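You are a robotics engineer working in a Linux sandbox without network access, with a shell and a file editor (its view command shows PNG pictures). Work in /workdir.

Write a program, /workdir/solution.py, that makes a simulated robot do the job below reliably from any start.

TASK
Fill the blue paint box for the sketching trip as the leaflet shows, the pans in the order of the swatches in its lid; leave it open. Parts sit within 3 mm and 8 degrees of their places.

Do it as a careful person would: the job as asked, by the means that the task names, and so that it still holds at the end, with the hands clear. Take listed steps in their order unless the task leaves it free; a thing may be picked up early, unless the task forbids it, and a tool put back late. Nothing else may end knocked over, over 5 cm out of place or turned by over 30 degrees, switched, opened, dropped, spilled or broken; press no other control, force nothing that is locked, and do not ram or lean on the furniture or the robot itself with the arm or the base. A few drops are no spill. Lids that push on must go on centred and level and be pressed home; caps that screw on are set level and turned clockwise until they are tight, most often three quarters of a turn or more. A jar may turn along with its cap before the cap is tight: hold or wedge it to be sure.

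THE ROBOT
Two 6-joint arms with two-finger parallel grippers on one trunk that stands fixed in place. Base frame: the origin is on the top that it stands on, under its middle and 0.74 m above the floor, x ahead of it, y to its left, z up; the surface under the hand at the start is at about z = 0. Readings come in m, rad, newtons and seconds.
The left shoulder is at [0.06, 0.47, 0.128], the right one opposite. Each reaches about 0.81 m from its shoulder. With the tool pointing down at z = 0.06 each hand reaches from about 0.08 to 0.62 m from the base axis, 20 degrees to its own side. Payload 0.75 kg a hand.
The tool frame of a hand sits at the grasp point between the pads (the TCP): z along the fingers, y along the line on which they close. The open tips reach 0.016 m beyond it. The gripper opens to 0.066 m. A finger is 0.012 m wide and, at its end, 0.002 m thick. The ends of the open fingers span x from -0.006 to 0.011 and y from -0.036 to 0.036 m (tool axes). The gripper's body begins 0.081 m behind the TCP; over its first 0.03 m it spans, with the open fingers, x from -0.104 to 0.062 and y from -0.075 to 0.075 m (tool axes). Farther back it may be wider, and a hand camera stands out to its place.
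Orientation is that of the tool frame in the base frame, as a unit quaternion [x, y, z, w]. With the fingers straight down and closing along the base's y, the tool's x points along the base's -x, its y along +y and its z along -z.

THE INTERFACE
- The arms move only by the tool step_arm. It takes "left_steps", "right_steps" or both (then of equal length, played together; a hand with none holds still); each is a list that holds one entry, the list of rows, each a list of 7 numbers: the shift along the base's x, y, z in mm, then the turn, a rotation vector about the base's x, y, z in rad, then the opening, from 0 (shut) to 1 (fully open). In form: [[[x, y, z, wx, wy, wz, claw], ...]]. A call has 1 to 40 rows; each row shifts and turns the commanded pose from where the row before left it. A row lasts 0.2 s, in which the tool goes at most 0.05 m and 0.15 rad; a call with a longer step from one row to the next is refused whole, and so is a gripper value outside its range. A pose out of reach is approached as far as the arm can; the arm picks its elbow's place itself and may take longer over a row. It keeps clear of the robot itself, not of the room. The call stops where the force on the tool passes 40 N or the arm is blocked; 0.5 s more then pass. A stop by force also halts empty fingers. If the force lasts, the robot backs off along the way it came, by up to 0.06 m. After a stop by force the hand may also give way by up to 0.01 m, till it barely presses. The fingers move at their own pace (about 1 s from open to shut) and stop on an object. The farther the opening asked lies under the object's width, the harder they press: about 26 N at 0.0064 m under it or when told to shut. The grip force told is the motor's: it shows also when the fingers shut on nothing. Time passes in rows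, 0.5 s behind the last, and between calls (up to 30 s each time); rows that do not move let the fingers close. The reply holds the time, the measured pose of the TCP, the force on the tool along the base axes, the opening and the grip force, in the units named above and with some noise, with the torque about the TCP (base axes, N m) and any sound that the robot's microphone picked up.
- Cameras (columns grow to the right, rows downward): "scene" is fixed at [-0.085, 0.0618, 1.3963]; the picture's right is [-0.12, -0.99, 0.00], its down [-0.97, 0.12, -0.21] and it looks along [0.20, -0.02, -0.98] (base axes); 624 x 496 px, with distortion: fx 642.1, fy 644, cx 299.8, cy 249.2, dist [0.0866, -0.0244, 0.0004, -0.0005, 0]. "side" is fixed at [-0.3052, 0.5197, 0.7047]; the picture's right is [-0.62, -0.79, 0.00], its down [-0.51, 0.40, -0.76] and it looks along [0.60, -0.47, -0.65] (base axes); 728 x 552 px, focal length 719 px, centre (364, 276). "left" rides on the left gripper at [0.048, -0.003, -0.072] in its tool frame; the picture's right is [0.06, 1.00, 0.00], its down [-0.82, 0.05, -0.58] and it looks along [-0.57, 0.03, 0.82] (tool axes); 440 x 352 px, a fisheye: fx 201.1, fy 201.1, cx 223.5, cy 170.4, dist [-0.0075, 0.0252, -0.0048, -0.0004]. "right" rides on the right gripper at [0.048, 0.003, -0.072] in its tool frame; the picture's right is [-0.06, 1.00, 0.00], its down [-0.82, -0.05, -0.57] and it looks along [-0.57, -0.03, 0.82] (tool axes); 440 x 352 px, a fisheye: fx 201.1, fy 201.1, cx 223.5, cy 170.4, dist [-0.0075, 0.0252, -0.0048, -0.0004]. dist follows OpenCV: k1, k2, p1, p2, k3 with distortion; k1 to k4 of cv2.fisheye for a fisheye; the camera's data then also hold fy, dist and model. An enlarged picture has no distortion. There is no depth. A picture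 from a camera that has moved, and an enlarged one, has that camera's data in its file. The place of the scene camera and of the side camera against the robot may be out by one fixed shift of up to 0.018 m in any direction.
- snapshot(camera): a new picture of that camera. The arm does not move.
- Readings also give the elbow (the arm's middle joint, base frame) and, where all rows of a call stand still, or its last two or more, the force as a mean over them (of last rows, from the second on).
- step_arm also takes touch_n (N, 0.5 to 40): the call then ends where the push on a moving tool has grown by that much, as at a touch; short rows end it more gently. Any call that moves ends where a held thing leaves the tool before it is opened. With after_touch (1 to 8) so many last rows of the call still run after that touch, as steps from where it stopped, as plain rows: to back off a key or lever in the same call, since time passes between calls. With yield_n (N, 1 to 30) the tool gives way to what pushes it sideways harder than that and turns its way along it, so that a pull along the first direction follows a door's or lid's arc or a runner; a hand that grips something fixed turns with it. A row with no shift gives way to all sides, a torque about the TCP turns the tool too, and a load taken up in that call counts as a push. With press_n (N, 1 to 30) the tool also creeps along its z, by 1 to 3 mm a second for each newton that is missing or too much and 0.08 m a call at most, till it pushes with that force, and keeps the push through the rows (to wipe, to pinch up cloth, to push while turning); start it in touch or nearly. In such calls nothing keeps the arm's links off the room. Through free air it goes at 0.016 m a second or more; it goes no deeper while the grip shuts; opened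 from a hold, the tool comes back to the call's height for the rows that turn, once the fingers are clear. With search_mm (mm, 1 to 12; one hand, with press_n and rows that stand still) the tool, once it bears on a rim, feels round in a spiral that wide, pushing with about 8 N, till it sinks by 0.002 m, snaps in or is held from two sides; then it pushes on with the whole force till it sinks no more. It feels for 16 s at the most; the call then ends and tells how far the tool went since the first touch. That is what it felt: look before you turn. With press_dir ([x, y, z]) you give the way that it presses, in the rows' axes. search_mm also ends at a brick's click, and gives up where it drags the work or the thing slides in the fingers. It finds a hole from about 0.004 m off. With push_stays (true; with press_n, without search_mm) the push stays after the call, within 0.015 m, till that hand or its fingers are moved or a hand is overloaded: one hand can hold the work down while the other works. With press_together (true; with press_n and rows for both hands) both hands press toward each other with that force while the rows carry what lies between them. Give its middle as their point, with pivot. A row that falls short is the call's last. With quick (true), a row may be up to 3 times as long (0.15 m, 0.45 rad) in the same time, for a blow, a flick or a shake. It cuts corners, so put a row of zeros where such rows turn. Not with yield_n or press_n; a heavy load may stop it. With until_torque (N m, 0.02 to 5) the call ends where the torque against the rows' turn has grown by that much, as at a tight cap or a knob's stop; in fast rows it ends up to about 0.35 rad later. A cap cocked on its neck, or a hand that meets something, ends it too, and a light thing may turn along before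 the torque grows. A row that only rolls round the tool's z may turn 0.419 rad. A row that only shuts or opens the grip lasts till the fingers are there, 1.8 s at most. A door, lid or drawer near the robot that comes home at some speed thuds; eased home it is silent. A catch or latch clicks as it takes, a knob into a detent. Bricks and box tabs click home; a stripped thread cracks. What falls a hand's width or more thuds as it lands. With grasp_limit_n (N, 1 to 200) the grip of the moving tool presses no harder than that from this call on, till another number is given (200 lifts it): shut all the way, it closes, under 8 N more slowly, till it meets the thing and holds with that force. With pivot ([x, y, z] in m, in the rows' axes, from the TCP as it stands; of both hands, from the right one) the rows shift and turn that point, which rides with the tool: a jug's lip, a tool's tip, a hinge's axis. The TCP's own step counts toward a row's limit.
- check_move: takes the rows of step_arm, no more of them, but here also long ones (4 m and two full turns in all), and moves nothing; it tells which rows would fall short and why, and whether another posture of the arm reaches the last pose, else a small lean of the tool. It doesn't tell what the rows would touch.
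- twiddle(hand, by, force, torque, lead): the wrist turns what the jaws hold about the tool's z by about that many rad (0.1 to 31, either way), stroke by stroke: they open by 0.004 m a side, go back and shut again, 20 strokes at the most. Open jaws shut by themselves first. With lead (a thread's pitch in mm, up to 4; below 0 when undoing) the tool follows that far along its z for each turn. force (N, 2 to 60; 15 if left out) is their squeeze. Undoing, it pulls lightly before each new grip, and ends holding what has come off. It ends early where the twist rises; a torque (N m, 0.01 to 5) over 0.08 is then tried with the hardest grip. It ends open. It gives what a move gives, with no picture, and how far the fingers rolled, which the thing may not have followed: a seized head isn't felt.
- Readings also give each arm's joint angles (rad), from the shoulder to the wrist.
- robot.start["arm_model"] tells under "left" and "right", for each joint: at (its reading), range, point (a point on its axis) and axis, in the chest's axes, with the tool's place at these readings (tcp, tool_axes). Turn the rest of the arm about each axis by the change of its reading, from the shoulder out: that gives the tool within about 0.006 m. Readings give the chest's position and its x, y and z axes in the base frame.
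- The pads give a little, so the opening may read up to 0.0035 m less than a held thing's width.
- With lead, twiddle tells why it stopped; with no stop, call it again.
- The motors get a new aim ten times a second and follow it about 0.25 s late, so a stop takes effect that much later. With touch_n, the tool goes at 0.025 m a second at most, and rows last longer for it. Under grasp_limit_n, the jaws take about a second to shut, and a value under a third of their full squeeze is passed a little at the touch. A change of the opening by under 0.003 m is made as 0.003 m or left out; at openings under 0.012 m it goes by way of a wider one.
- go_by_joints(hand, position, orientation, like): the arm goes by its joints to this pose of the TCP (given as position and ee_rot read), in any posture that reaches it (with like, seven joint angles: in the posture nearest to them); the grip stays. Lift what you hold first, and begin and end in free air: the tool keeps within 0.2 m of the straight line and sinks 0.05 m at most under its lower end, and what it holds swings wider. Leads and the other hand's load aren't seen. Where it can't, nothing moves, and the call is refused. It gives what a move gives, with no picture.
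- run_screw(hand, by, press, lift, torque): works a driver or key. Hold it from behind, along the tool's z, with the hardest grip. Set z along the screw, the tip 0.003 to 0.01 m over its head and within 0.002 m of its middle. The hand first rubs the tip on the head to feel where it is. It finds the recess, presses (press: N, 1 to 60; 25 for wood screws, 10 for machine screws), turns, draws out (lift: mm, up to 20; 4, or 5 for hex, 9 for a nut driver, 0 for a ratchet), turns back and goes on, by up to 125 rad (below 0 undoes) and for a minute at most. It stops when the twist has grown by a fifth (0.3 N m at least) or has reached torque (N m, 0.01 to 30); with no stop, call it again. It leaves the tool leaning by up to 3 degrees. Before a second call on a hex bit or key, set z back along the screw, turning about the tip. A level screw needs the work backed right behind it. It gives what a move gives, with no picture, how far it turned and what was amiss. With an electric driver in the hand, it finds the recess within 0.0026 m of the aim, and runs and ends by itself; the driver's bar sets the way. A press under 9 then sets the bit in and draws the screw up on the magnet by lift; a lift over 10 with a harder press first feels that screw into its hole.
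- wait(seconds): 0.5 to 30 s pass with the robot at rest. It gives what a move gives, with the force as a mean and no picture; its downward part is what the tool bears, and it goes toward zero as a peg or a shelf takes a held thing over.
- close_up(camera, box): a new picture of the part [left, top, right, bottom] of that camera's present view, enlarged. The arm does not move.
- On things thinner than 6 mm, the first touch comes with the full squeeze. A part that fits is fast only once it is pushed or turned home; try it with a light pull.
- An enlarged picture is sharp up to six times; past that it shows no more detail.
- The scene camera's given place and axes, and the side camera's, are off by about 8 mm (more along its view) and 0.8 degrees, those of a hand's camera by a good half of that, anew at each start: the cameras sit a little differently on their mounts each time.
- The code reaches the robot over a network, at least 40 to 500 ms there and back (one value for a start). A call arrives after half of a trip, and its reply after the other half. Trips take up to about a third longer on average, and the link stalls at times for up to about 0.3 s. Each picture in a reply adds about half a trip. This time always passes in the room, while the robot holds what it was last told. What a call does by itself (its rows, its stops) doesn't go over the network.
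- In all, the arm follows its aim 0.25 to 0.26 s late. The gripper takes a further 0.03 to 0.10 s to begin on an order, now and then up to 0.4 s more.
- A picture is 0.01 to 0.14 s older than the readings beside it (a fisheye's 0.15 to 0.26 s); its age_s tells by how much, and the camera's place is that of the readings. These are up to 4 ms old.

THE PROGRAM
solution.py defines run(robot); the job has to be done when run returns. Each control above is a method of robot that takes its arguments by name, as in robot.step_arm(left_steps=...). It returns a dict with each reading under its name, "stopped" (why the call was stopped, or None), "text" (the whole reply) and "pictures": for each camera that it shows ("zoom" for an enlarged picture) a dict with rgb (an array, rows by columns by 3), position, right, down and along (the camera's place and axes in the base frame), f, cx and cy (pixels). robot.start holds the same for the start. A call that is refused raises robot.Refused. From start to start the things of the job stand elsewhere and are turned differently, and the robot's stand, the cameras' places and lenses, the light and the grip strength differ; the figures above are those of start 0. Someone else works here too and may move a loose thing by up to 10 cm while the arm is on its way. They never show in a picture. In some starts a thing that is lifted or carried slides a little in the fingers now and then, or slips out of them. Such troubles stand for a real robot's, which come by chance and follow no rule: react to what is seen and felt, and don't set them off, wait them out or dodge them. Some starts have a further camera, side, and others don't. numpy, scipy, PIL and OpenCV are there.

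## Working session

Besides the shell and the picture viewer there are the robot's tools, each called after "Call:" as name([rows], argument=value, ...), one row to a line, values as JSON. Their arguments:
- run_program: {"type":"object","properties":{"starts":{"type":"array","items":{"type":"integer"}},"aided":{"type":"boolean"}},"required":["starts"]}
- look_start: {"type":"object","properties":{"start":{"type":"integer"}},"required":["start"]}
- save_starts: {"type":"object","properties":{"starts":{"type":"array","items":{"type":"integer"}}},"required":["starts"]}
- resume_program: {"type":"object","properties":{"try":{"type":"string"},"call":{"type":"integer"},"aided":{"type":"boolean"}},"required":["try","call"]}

Start 0 reads:
time: 0.0
left_position: [0.3263, 0.2618, 0.294]
left_ee_rot: [0.001, 1.0, 0.004, -0.005]
left_wrist_force: [0.0, 0.2, 0.9]
left_moment: [0.02, -0.06, 0.02]
left_gripper_width: 0.0659
left_grasp_force: 0.1
left_joint angles: [0.665, -0.04, 0.0, 1.398, 0.0, 1.799, 0.661]
left_elbow: [0.097, 0.4411, 0.4301]
right_position: [0.346, -0.0704, 0.2343]
right_ee_rot: [-0.003, 1.0, -0.005, -0.005]
right_wrist_force: [0.2, 1.3, 1.3]
right_moment: [-0.01, 0.05, -0.01]
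right_gripper_width: 0.0659
right_grasp_force: 0.0
right_joint angles: [0.949, 0.539, 0.0, 0.764, 0.003, 1.854, 0.944]
right_elbow: [0.1799, -0.303, 0.355]
chest position: [-0.0, 0.0001, 0.128]
chest axes: [[1.0, 0.0, 0.0], [0.0, 1.0, 0.0], [0.0, 0.0, 1.0]]
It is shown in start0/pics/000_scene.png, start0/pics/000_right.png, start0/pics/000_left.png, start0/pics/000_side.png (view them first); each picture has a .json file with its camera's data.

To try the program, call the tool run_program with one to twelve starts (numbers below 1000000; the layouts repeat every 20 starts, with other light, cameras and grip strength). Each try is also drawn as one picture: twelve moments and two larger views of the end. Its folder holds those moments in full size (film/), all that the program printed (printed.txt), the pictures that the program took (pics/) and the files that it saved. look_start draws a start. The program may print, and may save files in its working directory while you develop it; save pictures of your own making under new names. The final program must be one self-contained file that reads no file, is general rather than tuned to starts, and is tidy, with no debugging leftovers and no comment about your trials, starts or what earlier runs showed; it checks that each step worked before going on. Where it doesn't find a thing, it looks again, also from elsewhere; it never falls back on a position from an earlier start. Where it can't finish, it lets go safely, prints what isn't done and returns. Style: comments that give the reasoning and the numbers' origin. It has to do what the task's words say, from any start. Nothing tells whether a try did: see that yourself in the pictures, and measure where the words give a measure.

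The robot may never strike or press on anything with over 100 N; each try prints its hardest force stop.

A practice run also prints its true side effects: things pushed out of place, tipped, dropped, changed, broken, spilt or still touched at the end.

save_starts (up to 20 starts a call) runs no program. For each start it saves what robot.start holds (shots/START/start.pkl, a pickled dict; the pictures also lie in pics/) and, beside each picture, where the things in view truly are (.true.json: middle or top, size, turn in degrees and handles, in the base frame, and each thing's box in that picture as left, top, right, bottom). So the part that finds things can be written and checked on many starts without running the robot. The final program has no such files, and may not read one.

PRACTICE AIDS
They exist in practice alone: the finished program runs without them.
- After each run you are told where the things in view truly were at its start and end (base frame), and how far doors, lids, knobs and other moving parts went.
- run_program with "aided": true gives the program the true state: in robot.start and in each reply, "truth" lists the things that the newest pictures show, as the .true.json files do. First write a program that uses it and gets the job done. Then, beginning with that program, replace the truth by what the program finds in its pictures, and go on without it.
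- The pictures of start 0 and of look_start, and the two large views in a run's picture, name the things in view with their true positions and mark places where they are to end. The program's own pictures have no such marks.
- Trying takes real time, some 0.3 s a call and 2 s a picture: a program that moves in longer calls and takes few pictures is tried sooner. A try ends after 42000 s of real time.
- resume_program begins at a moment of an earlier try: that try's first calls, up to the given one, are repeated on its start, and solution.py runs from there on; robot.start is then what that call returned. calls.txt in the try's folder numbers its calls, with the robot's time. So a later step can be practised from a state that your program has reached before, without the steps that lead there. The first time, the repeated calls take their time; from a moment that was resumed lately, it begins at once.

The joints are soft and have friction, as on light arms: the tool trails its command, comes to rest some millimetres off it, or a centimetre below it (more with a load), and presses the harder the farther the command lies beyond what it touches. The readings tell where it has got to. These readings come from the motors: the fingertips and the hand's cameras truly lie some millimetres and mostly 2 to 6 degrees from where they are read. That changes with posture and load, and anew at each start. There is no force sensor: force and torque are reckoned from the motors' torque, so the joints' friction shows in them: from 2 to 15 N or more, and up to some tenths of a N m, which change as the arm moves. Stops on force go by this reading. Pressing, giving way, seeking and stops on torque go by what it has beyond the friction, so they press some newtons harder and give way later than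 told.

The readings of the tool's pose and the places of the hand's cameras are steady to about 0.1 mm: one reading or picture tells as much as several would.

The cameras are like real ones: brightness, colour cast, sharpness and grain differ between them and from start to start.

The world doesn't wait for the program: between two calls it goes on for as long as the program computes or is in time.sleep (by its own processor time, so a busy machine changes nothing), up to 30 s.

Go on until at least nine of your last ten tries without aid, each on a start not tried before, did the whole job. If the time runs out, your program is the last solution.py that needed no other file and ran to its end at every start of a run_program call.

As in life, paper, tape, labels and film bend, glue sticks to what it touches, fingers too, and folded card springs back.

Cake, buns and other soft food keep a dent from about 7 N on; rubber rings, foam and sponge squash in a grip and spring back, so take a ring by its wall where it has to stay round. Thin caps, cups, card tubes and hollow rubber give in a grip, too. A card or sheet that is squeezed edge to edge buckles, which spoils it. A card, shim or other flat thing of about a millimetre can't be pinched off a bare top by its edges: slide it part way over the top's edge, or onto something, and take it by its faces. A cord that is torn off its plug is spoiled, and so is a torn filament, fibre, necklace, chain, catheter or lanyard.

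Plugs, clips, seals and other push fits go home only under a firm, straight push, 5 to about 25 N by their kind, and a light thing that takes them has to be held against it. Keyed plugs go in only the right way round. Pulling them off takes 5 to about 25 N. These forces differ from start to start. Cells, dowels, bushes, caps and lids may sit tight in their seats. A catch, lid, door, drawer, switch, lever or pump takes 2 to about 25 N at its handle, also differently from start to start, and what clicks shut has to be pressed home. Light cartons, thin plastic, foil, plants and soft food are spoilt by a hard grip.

```bash
cd /workdir && ls -laR . | head -50 && cat start0/pics/*.json && nproc && free -g && python3 -c "import cv2, scipy, numpy; print(cv2.__version__, scipy.__version__, numpy.__version__)"
```

```text
.:
total 16
drwxr-xr-x  4 agent agent 4096 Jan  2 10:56 .
drwxr-xr-x 22 root  root  4096 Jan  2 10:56 ..
drwxr-xr-x  2 agent agent 4096 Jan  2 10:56 pics
drwxr-xr-x  3 agent agent 4096 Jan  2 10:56 start0

./pics:
total 8
drwxr-xr-x 2 agent agent 4096 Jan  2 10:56 .
drwxr-xr-x 4 agent agent 4096 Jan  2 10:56 ..

./start0:
total 12
drwxr-xr-x 3 agent agent 4096 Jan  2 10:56 .
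drwxr-xr-x 4 agent agent 4096 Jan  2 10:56 ..
drwxr-xr-x 2 agent agent 4096 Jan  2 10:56 pics

./start0/pics:
total 1580
drwxr-xr-x 2 agent agent   4096 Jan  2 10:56 .
drwxr-xr-x 3 agent agent   4096 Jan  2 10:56 ..
-rw-r--r-- 1 agent agent    274 Jan  1  1970 000_left.json
-rw-r--r-- 1 agent agent 234844 Jan  1  1970 000_left.png
-rw-r--r-- 1 agent agent    276 Jan  1  1970 000_right.json
-rw-r--r-- 1 agent agent 240107 Jan  1  1970 000_right.png
-rw-r--r-- 1 agent agent    277 Jan  1  1970 000_scene.json
-rw-r--r-- 1 agent agent 435010 Jan  1  1970 000_scene.png
-rw-r--r-- 1 agent agent    198 Jan  1  1970 000_side.json
-rw-r--r-- 1 agent agent 675229 Jan  1  1970 000_side.png
{"position": [0.2794, 0.2583, 0.3658], "right": [-0.0559, 0.9984, 0.0117], "down": [0.8231, 0.0395, 0.5664], "along": [0.565, 0.0414, -0.824], "f": 201.1, "cx": 223.5, "cy": 170.4, "fy": 201.1, "dist": [-0.0075, 0.0252, -0.0048, -0.0004], "model": "fisheye", "age_s": 0.184}{"position": [0.2999, -0.0668, 0.3054], "right": [0.0558, 0.9983, -0.0104], "down": [0.8235, -0.0401, 0.566], "along": [0.5647, -0.0402, -0.8244], "f": 201.1, "cx": 223.5, "cy": 170.4, "fy": 201.1, "dist": [-0.0075, 0.0252, -0.0048, -0.0004], "model": "fisheye", "age_s": 0.2}{"position": [-0.085, 0.0618, 1.3963], "right": [-0.1208, -0.9927, 0.0], "down": [-0.9713, 0.1182, -0.2065], "along": [0.205, -0.0249, -0.9784], "f": 642.1, "cx": 299.8, "cy": 249.2, "fy": 644.0, "dist": [0.0866, -0.0244, 0.0004, -0.0005, 0], "model": "radial", "age_s": 0.078}{"position": [-0.3052, 0.5197, 0.7047], "right": [-0.6188, -0.7856, 0.0], "down": [-0.5085, 0.4005, -0.7622], "along": [0.5988, -0.4717, -0.6473], "f": 719.4, "cx": 364.0, "cy": 276.0, "age_s": 0.1}2
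               total        used        free      shared  buff/cache   available
Mem:               3           0           3           0           0           3
Swap:              0           0           0
4.12.0 1.16.1 2.3.5
```

View /workdir/start0/pics/000_scene.png

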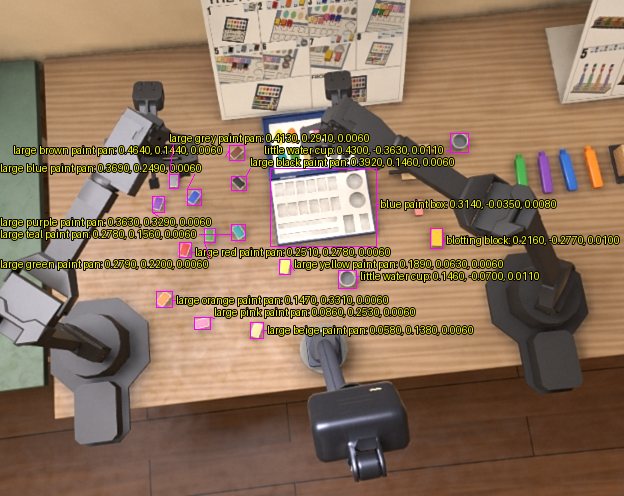

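View /workdir/start0/pics/000_right.png

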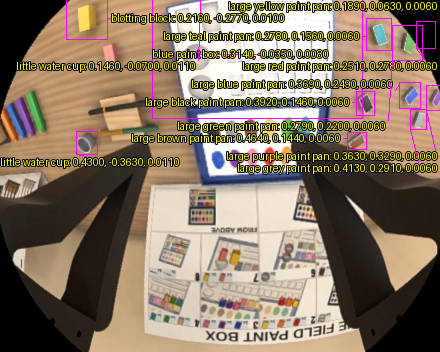

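View /workdir/start0/pics/000_left.png

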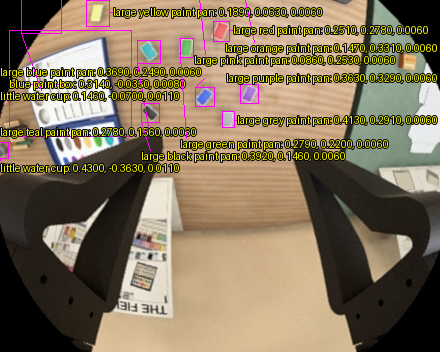

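View /workdir/start0/pics/000_side.png

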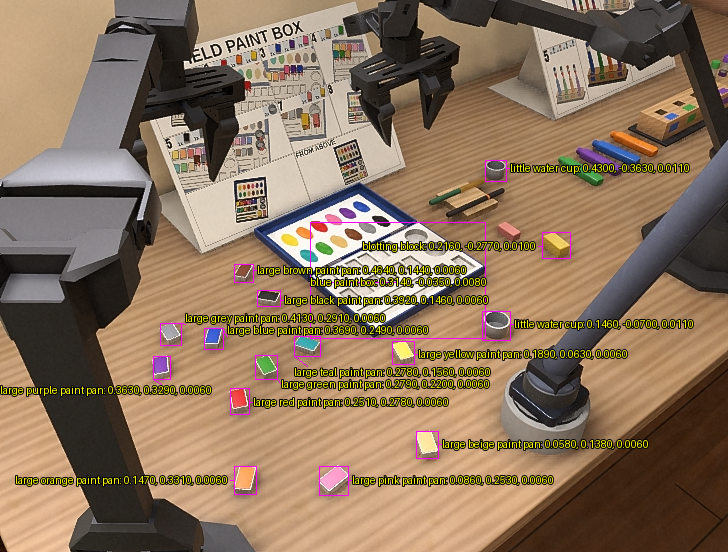

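Call:
save_starts(starts=[0,1,2,3,4,5,6,7,8,9,10,11,12,13,14,15,16,17,18,19])

```text
shots/0: start.pkl, pics/000_scene.true.json, pics/000_right.true.json, pics/000_left.true.json, pics/000_side.true.json
shots/1: start.pkl, pics/000_scene.true.json, pics/000_right.true.json, pics/000_left.true.json, pics/000_side.true.json
shots/2: start.pkl, pics/000_scene.true.json, pics/000_right.true.json, pics/000_left.true.json, pics/000_side.true.json
shots/3: start.pkl, pics/000_scene.true.json, pics/000_right.true.json, pics/000_left.true.json, pics/000_side.true.json
shots/4: start.pkl, pics/000_scene.true.json, pics/000_right.true.json, pics/000_left.true.json, pics/000_side.true.json
shots/5: start.pkl, pics/000_scene.true.json, pics/000_right.true.json, pics/000_left.true.json, pics/000_side.true.json
shots/6: start.pkl, pics/000_scene.true.json, pics/000_right.true.json, pics/000_left.true.json, pics/000_side.true.json
shots/7: start.pkl, pics/000_scene.true.json, pics/000_right.true.json, pics/000_left.true.json, pics/000_side.true.json
shots/8: start.pkl, pics/000_scene.true.json, pics/000_right.true.json, pics/000_left.true.json, pics/000_side.true.json
shots/9: start.pkl, pics/000_scene.true.json, pics/000_right.true.json, pics/000_left.true.json, pics/000_side.true.json
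shots/10: start.pkl, pics/000_scene.true.json, pics/000_right.true.json, pics/000_left.true.json, pics/000_side.true.json
shots/11: start.pkl, pics/000_scene.true.json, pics/000_right.true.json, pics/000_left.true.json, pics/000_side.true.json
shots/12: start.pkl, pics/000_scene.true.json, pics/000_right.true.json, pics/000_left.true.json, pics/000_side.true.json
shots/13: start.pkl, pics/000_scene.true.json, pics/000_right.true.json, pics/000_left.true.json, pics/000_side.true.json
shots/14: start.pkl, pics/000_scene.true.json, pics/000_right.true.json, pics/000_left.true.json, pics/000_side.true.json
shots/15: start.pkl, pics/000_scene.true.json, pics/000_right.true.json, pics/000_left.true.json, pics/000_side.true.json
shots/16: start.pkl, pics/000_scene.true.json, pics/000_right.true.json, pics/000_left.true.json, pics/000_side.true.json
shots/17: start.pkl, pics/000_scene.true.json, pics/000_right.true.json, pics/000_left.true.json, pics/000_side.true.json
shots/18: start.pkl, pics/000_scene.true.json, pics/000_right.true.json, pics/000_left.true.json, pics/000_side.true.json
shots/19: start.pkl, pics/000_scene.true.json, pics/000_right.true.json, pics/000_left.true.json, pics/000_side.true.json
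```

```bash
cd /workdir && ls shots/0/pics && cat shots/0/pics/000_scene.true.json && python3 -c "
import pickle, pprint
s=pickle.load(open('shots/0/start.pkl','rb'))
for k,v in s.items():
    if k=='pictures':
        for c,p in v.items():
            print(c,{kk:(vv if kk!='rgb' else vv.shape) for kk,vv in p.items()})
    else: print(k, v)
"
```

```text
000_left.json
000_left.png
000_left.true.json
000_right.json
000_right.png
000_right.true.json
000_scene.json
000_scene.png
000_scene.true.json
000_side.json
000_side.png
000_side.true.json
{"time_s": 0.0, "things": [{"name": "blue paint box", "centre": [0.314, -0.035, 0.008], "size": [0.22, 0.15, 0.016], "yaw": -89.0, "tilt": 0, "foot_top_z": [0.0, 0.017], "box": [270, 168, 376, 246]}, {"name": "large yellow paint pan", "centre": [0.189, 0.063, 0.006], "size": [0.019, 0.03, 0.012], "yaw": 73.0, "tilt": 0, "foot_top_z": [0.0, 0.012], "box": [279, 259, 290, 274]}, {"name": "large orange paint pan", "centre": [0.147, 0.331, 0.006], "size": [0.019, 0.03, 0.012], "yaw": 47.0, "tilt": 0, "foot_top_z": [0.0, 0.012], "box": [156, 291, 172, 307]}, {"name": "large red paint pan", "centre": [0.251, 0.278, 0.006], "size": [0.019, 0.03, 0.012], "yaw": 68.0, "tilt": 0, "foot_top_z": [0.0, 0.012], "box": [179, 242, 191, 257]}, {"name": "large pink paint pan", "centre": [0.086, 0.253, 0.006], "size": [0.019, 0.03, 0.012], "yaw": -174.0, "tilt": 0, "foot_top_z": [0.0, 0.012], "box": [194, 317, 210, 329]}, {"name": "large purple paint pan", "centre": [0.363, 0.329, 0.006], "size": [0.019, 0.03, 0.012], "yaw": 67.0, "tilt": 0, "foot_top_z": [0.0, 0.012], "box": [152, 196, 164, 212]}, {"name": "large blue paint pan", "centre": [0.369, 0.249, 0.006], "size": [0.019, 0.03, 0.012], "yaw": -129.0, "tilt": 0, "foot_top_z": [0.0, 0.012], "box":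 [187, 189, 201, 205]}, {"name": "large teal paint pan", "centre": [0.278, 0.156, 0.006], "size": [0.019, 0.03, 0.012], "yaw": 117.0, "tilt": 0, "foot_top_z": [0.0, 0.012], "box": [231, 224, 245, 240]}, {"name": "large green paint pan", "centre": [0.279, 0.22, 0.006], "size": [0.019, 0.03, 0.012], "yaw": 80.0, "tilt": 0, "foot_top_z": [0.0, 0.012], "box": [204, 228, 215, 242]}, {"name": "large beige paint pan", "centre": [0.058, 0.138, 0.006], "size": [0.019, 0.03, 0.012], "yaw": 64.0, "tilt": 0, "foot_top_z": [0.0, 0.012], "box": [250, 322, 263, 338]}, {"name": "large brown paint pan", "centre": [0.464, 0.144, 0.006], "size": [0.019, 0.03, 0.012], "yaw": -142.0, "tilt": 0, "foot_top_z": [0.0, 0.012], "box": [229, 145, 244, 160]}, {"name": "large grey paint pan", "centre": [0.413, 0.291, 0.006], "size": [0.019, 0.03, 0.012], "yaw": -94.0, "tilt": 0, "foot_top_z": [0.0, 0.012], "box": [169, 174, 178, 188]}, {"name": "large black paint pan", "centre": [0.392, 0.146, 0.006], "size": [0.019, 0.03, 0.012], "yaw": 129.0, "tilt": 0, "foot_top_z": [0.0, 0.012], "box": [231, 176, 246, 190]}, {"name": "little water cup", "centre": [0.146, -0.07, 0.011], "size": [0.036, 0.036, 0.022], "yaw": 39.0, "tilt": 0, "foot_top_z": [0.0, 0.022], "box": [338, 270, 356, 288]}, {"name": "little water cup", "centre": [0.43, -0.363, 0.011], "size": [0.036, 0.036, 0.022], "yaw": 175.0, "tilt": 0, "foot_top_z": [0.0, 0.022], "box": [450, 133, 468, 152]}, {"name": "blotting block", "centre": [0.216, -0.277, 0.01], "size": [0.022, 0.04, 0.02], "yaw": -99.0, "tilt": 0, "foot_top_z": [0.0, 0.02], "box": [430, 228, 442, 248]}]}stopped None
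text time: 0.0
left_position: [0.3263, 0.2618, 0.294]
left_ee_rot: [0.001, 1.0, 0.004, -0.005]
left_wrist_force: [0.0, 0.2, 0.9]
left_moment: [0.02, -0.06, 0.02]
left_gripper_width: 0.0659
left_grasp_force: 0.1
left_joint angles: [0.665, -0.04, 0.0, 1.398, 0.0, 1.799, 0.661]
left_elbow: [0.097, 0.4411, 0.4301]
right_position: [0.346, -0.0704, 0.2343]
right_ee_rot: [-0.003, 1.0, -0.005, -0.005]
right_wrist_force: [0.2, 1.3, 1.3]
right_moment: [-0.01, 0.05, -0.01]
right_gripper_width: 0.0659
right_grasp_force: 0.0
right_joint angles: [0.949, 0.539, 0.0, 0.764, 0.003, 1.854, 0.944]
right_elbow: [0.1799, -0.303, 0.355]
chest position: [-0.0, 0.0001, 0.128]
chest axes: [[1.0, 0.0, 0.0], [0.0, 1.0, 0.0], [0.0, 0.0, 1.0]]
time 0.0
left_position [0.3263, 0.2618, 0.294]
left_ee_rot [0.001, 1.0, 0.004, -0.005]
left_wrist_force [0.0, 0.2, 0.9]
left_moment [0.02, -0.06, 0.02]
left_gripper_width 0.0659
left_grasp_force 0.1
left_joint angles [0.665, -0.04, 0.0, 1.398, 0.0, 1.799, 0.661]
left_elbow [0.097, 0.4411, 0.4301]
right_position [0.346, -0.0704, 0.2343]
right_ee_rot [-0.003, 1.0, -0.005, -0.005]
right_wrist_force [0.2, 1.3, 1.3]
right_moment [-0.01, 0.05, -0.01]
right_gripper_width 0.0659
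right_grasp_force 0.0
right_joint angles [0.949, 0.539, 0.0, 0.764, 0.003, 1.854, 0.944]
right_elbow [0.1799, -0.303, 0.355]
chest position [-0.0, 0.0001, 0.128]
chest axes [[1.0, 0.0, 0.0], [0.0, 1.0, 0.0], [0.0, 0.0, 1.0]]
scene {'position': array([-0.085 ,  0.0618,  1.3963]), 'right': array([-0.1208, -0.9927,  0.    ]), 'down': array([-0.9713,  0.1182, -0.2065]), 'along': array([ 0.205 , -0.0249, -0.9784]), 'f': 642.1, 'cx': 299.8, 'cy': 249.2, 'fy': 644.0, 'dist': array([ 0.0866, -0.0244,  0.0004, -0.0005,  0.    ]), 'model': 'radial', 'age_s': 0.078, 'rgb': (496, 624, 3)}
right {'position': array([ 0.2999, -0.0668,  0.3054]), 'right': array([ 0.0558,  0.9983, -0.0104]), 'down': array([ 0.8235, -0.0401,  0.566 ]), 'along': array([ 0.5647, -0.0402, -0.8244]), 'f': 201.1, 'cx': 223.5, 'cy': 170.4, 'fy': 201.1, 'dist': array([-0.0075,  0.0252, -0.0048, -0.0004]), 'model': 'fisheye', 'age_s': 0.2, 'rgb': (352, 440, 3)}
left {'position': array([0.2794, 0.2583, 0.3658]), 'right': array([-0.0559,  0.9984,  0.0117]), 'down': array([0.8231, 0.0395, 0.5664]), 'along': array([ 0.565 ,  0.0414, -0.824 ]), 'f': 201.1, 'cx': 223.5, 'cy': 170.4, 'fy': 201.1, 'dist': array([-0.0075,  0.0252, -0.0048, -0.0004]), 'model': 'fisheye', 'age_s': 0.184, 'rgb': (352, 440, 3)}
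side {'position': array([-0.3052,  0.5197,  0.7047]), 'right': array([-0.6188, -0.7856,  0.    ]), 'down': array([-0.5085,  0.4005, -0.7622]), 'along': array([ 0.5988, -0.4717, -0.6473]), 'f': 719.4, 'cx': 364.0, 'cy': 276.0, 'age_s': 0.1, 'rgb': (552, 728, 3)}
arm_model {'left': {'at': [0.66445, -0.03979, 0.0, 1.39731, -0.0007, 1.79891, 0.66113], 'range': [[-3.05433, 3.05433], [-1.81514, 1.22173], [0.0, 0.0], [0.03491, 3.10669], [-3.05433, 3.05433], [-1.8326, 2.19911], [-3.05433, 3.05433]], 'point': [[0.06, 0.47, -0.048], [0.06, 0.47, 0.0], [0.06, 0.47, 0.0], [0.0974, 0.4407, 0.3022], [0.2513, 0.3202, 0.3445], [0.3283, 0.2599, 0.3657], [0.3271, 0.2609, 0.261]], 'axis': [[0.0, 0.0, -1.0], [0.6166, 0.7873, 0.0], [0.0, 0.0, 0.0], [0.6166, 0.7873, 0.0], [-0.7694, 0.6026, -0.2117], [0.6165, 0.7874, 0.0006], [0.0112, -0.0095, 0.9999]], 'slides': [False, False, False, False, False, False, False], 'tcp': [0.3261, 0.2618, 0.166], 'tool_axes': [[-0.9999, 0.0023, 0.0104], [0.0024, 1.0, 0.0095], [-0.0104, 0.0095, -0.9999]]}, 'right': {'at': [0.94876, 0.53896, 0.0, 0.76498, 0.00332, 1.85354, 0.94352], 'range': [[-3.05433, 3.05433], [-1.81514, 1.22173], [0.0, 0.0], [0.03491, 3.10669], [-3.05433, 3.05433], [-1.8326, 2.19911], [-3.05433, 3.05433]], 'point': [[0.06, -0.47, -0.048], [0.06, -0.47, 0.0], [0.06, -0.47, 0.0], [0.1795, -0.3033, 0.2269], [0.2919, -0.1465, 0.2797], [0.3482, -0.0681, 0.306], [0.3469, -0.0693, 0.2013]], 'axis': [[0.0, 0.0, 1.0], [-0.8127, 0.5827, 0.0], [0.0, 0.0, 0.0], [-0.8127, 0.5827, 0.0], [0.5621, 0.7839, 0.2636], [-0.8132, 0.582, 0.0032], [-0.0119, -0.0111, -0.9999]], 'slides': [False, False, False, False, False, False, False], 'tcp': [0.3459, -0.0704, 0.1063], 'tool_axes': [[-0.9999, -0.0052, 0.0111], [-0.0053, 0.9999, -0.0111], [-0.0111, -0.0111, -0.9999]]}}
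```

```bash
cd /workdir && mkdir -p dev && python3 -c "
from PIL import Image
import pickle
for g in range(5):
    W=Image.new('RGB',(624*2*1,496*2))
    for i in range(4):
        s=pickle.load(open(f'shots/{g*4+i}/start.pkl','rb'))
        im=Image.fromarray(s['pictures']['scene']['rgb'])
        print(g*4+i, im.size, list(s['pictures']), s['pictures']['scene']['position'], s['pictures']['scene']['f'])
        W.paste(im,((i%2)*624,(i//2)*496))
    W.save(f'dev/sc{g}.png')
"
```

```text
0 (624, 496) ['scene', 'right', 'left', 'side'] [-0.085   0.0618  1.3963] 642.1
1 (624, 496) ['scene', 'right', 'left', 'side'] [-0.1822  0.1175  1.3083] 676.9
2 (624, 496) ['scene', 'right', 'left', 'side'] [-0.0324 -0.0873  1.0854] 571.7
3 (624, 496) ['scene', 'right', 'left', 'side'] [-0.0496 -0.0967  1.3691] 676.9
4 (624, 496) ['scene', 'right', 'left', 'side'] [-0.0066 -0.174   1.3473] 676.9
5 (624, 496) ['scene', 'right', 'left', 'side'] [ 0.0529 -0.0563  1.0337] 565.6
6 (624, 496) ['scene', 'right', 'left', 'side'] [ 0.0694 -0.0601  1.0515] 520.3
7 (624, 496) ['scene', 'right', 'left', 'side'] [-0.077  -0.3101  1.3447] 676.9
8 (624, 496) ['scene', 'right', 'left', 'side'] [ 0.3129 -0.1456  1.0759] 401.8
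9 (624, 496) ['scene', 'right', 'left', 'side'] [0.0019 0.1133 1.0156] 580.5
10 (624, 496) ['scene', 'right', 'left', 'side'] [-0.0031  0.066   1.029 ] 457.6
11 (624, 496) ['scene', 'right', 'left', 'side'] [-0.1725  0.0453  1.293 ] 676.9
12 (624, 496) ['scene', 'right', 'left', 'side'] [ 0.016  -0.0271  0.9691] 596.9
13 (624, 496) ['scene', 'right', 'left', 'side'] [-0.1552 -0.0089  0.9683] 554.2
14 (624, 496) ['scene', 'right', 'left', 'side'] [-0.0657  0.0728  1.0354] 578.7
15 (624, 496) ['scene', 'right', 'left', 'side'] [-0.0344  0.1591  1.0566] 456.9
16 (624, 496) ['scene', 'right', 'left', 'side'] [-0.0384  0.0077  1.0347] 644.8
17 (624, 496) ['scene', 'right', 'left', 'side'] [ 0.2178 -0.0691  1.0631] 470.2
18 (624, 496) ['scene', 'right', 'left', 'side'] [ 0.109  -0.0449  1.0771] 525.8
19 (624, 496) ['scene', 'right', 'left', 'side'] [-0.147  -0.3528  1.3213] 676.9
```

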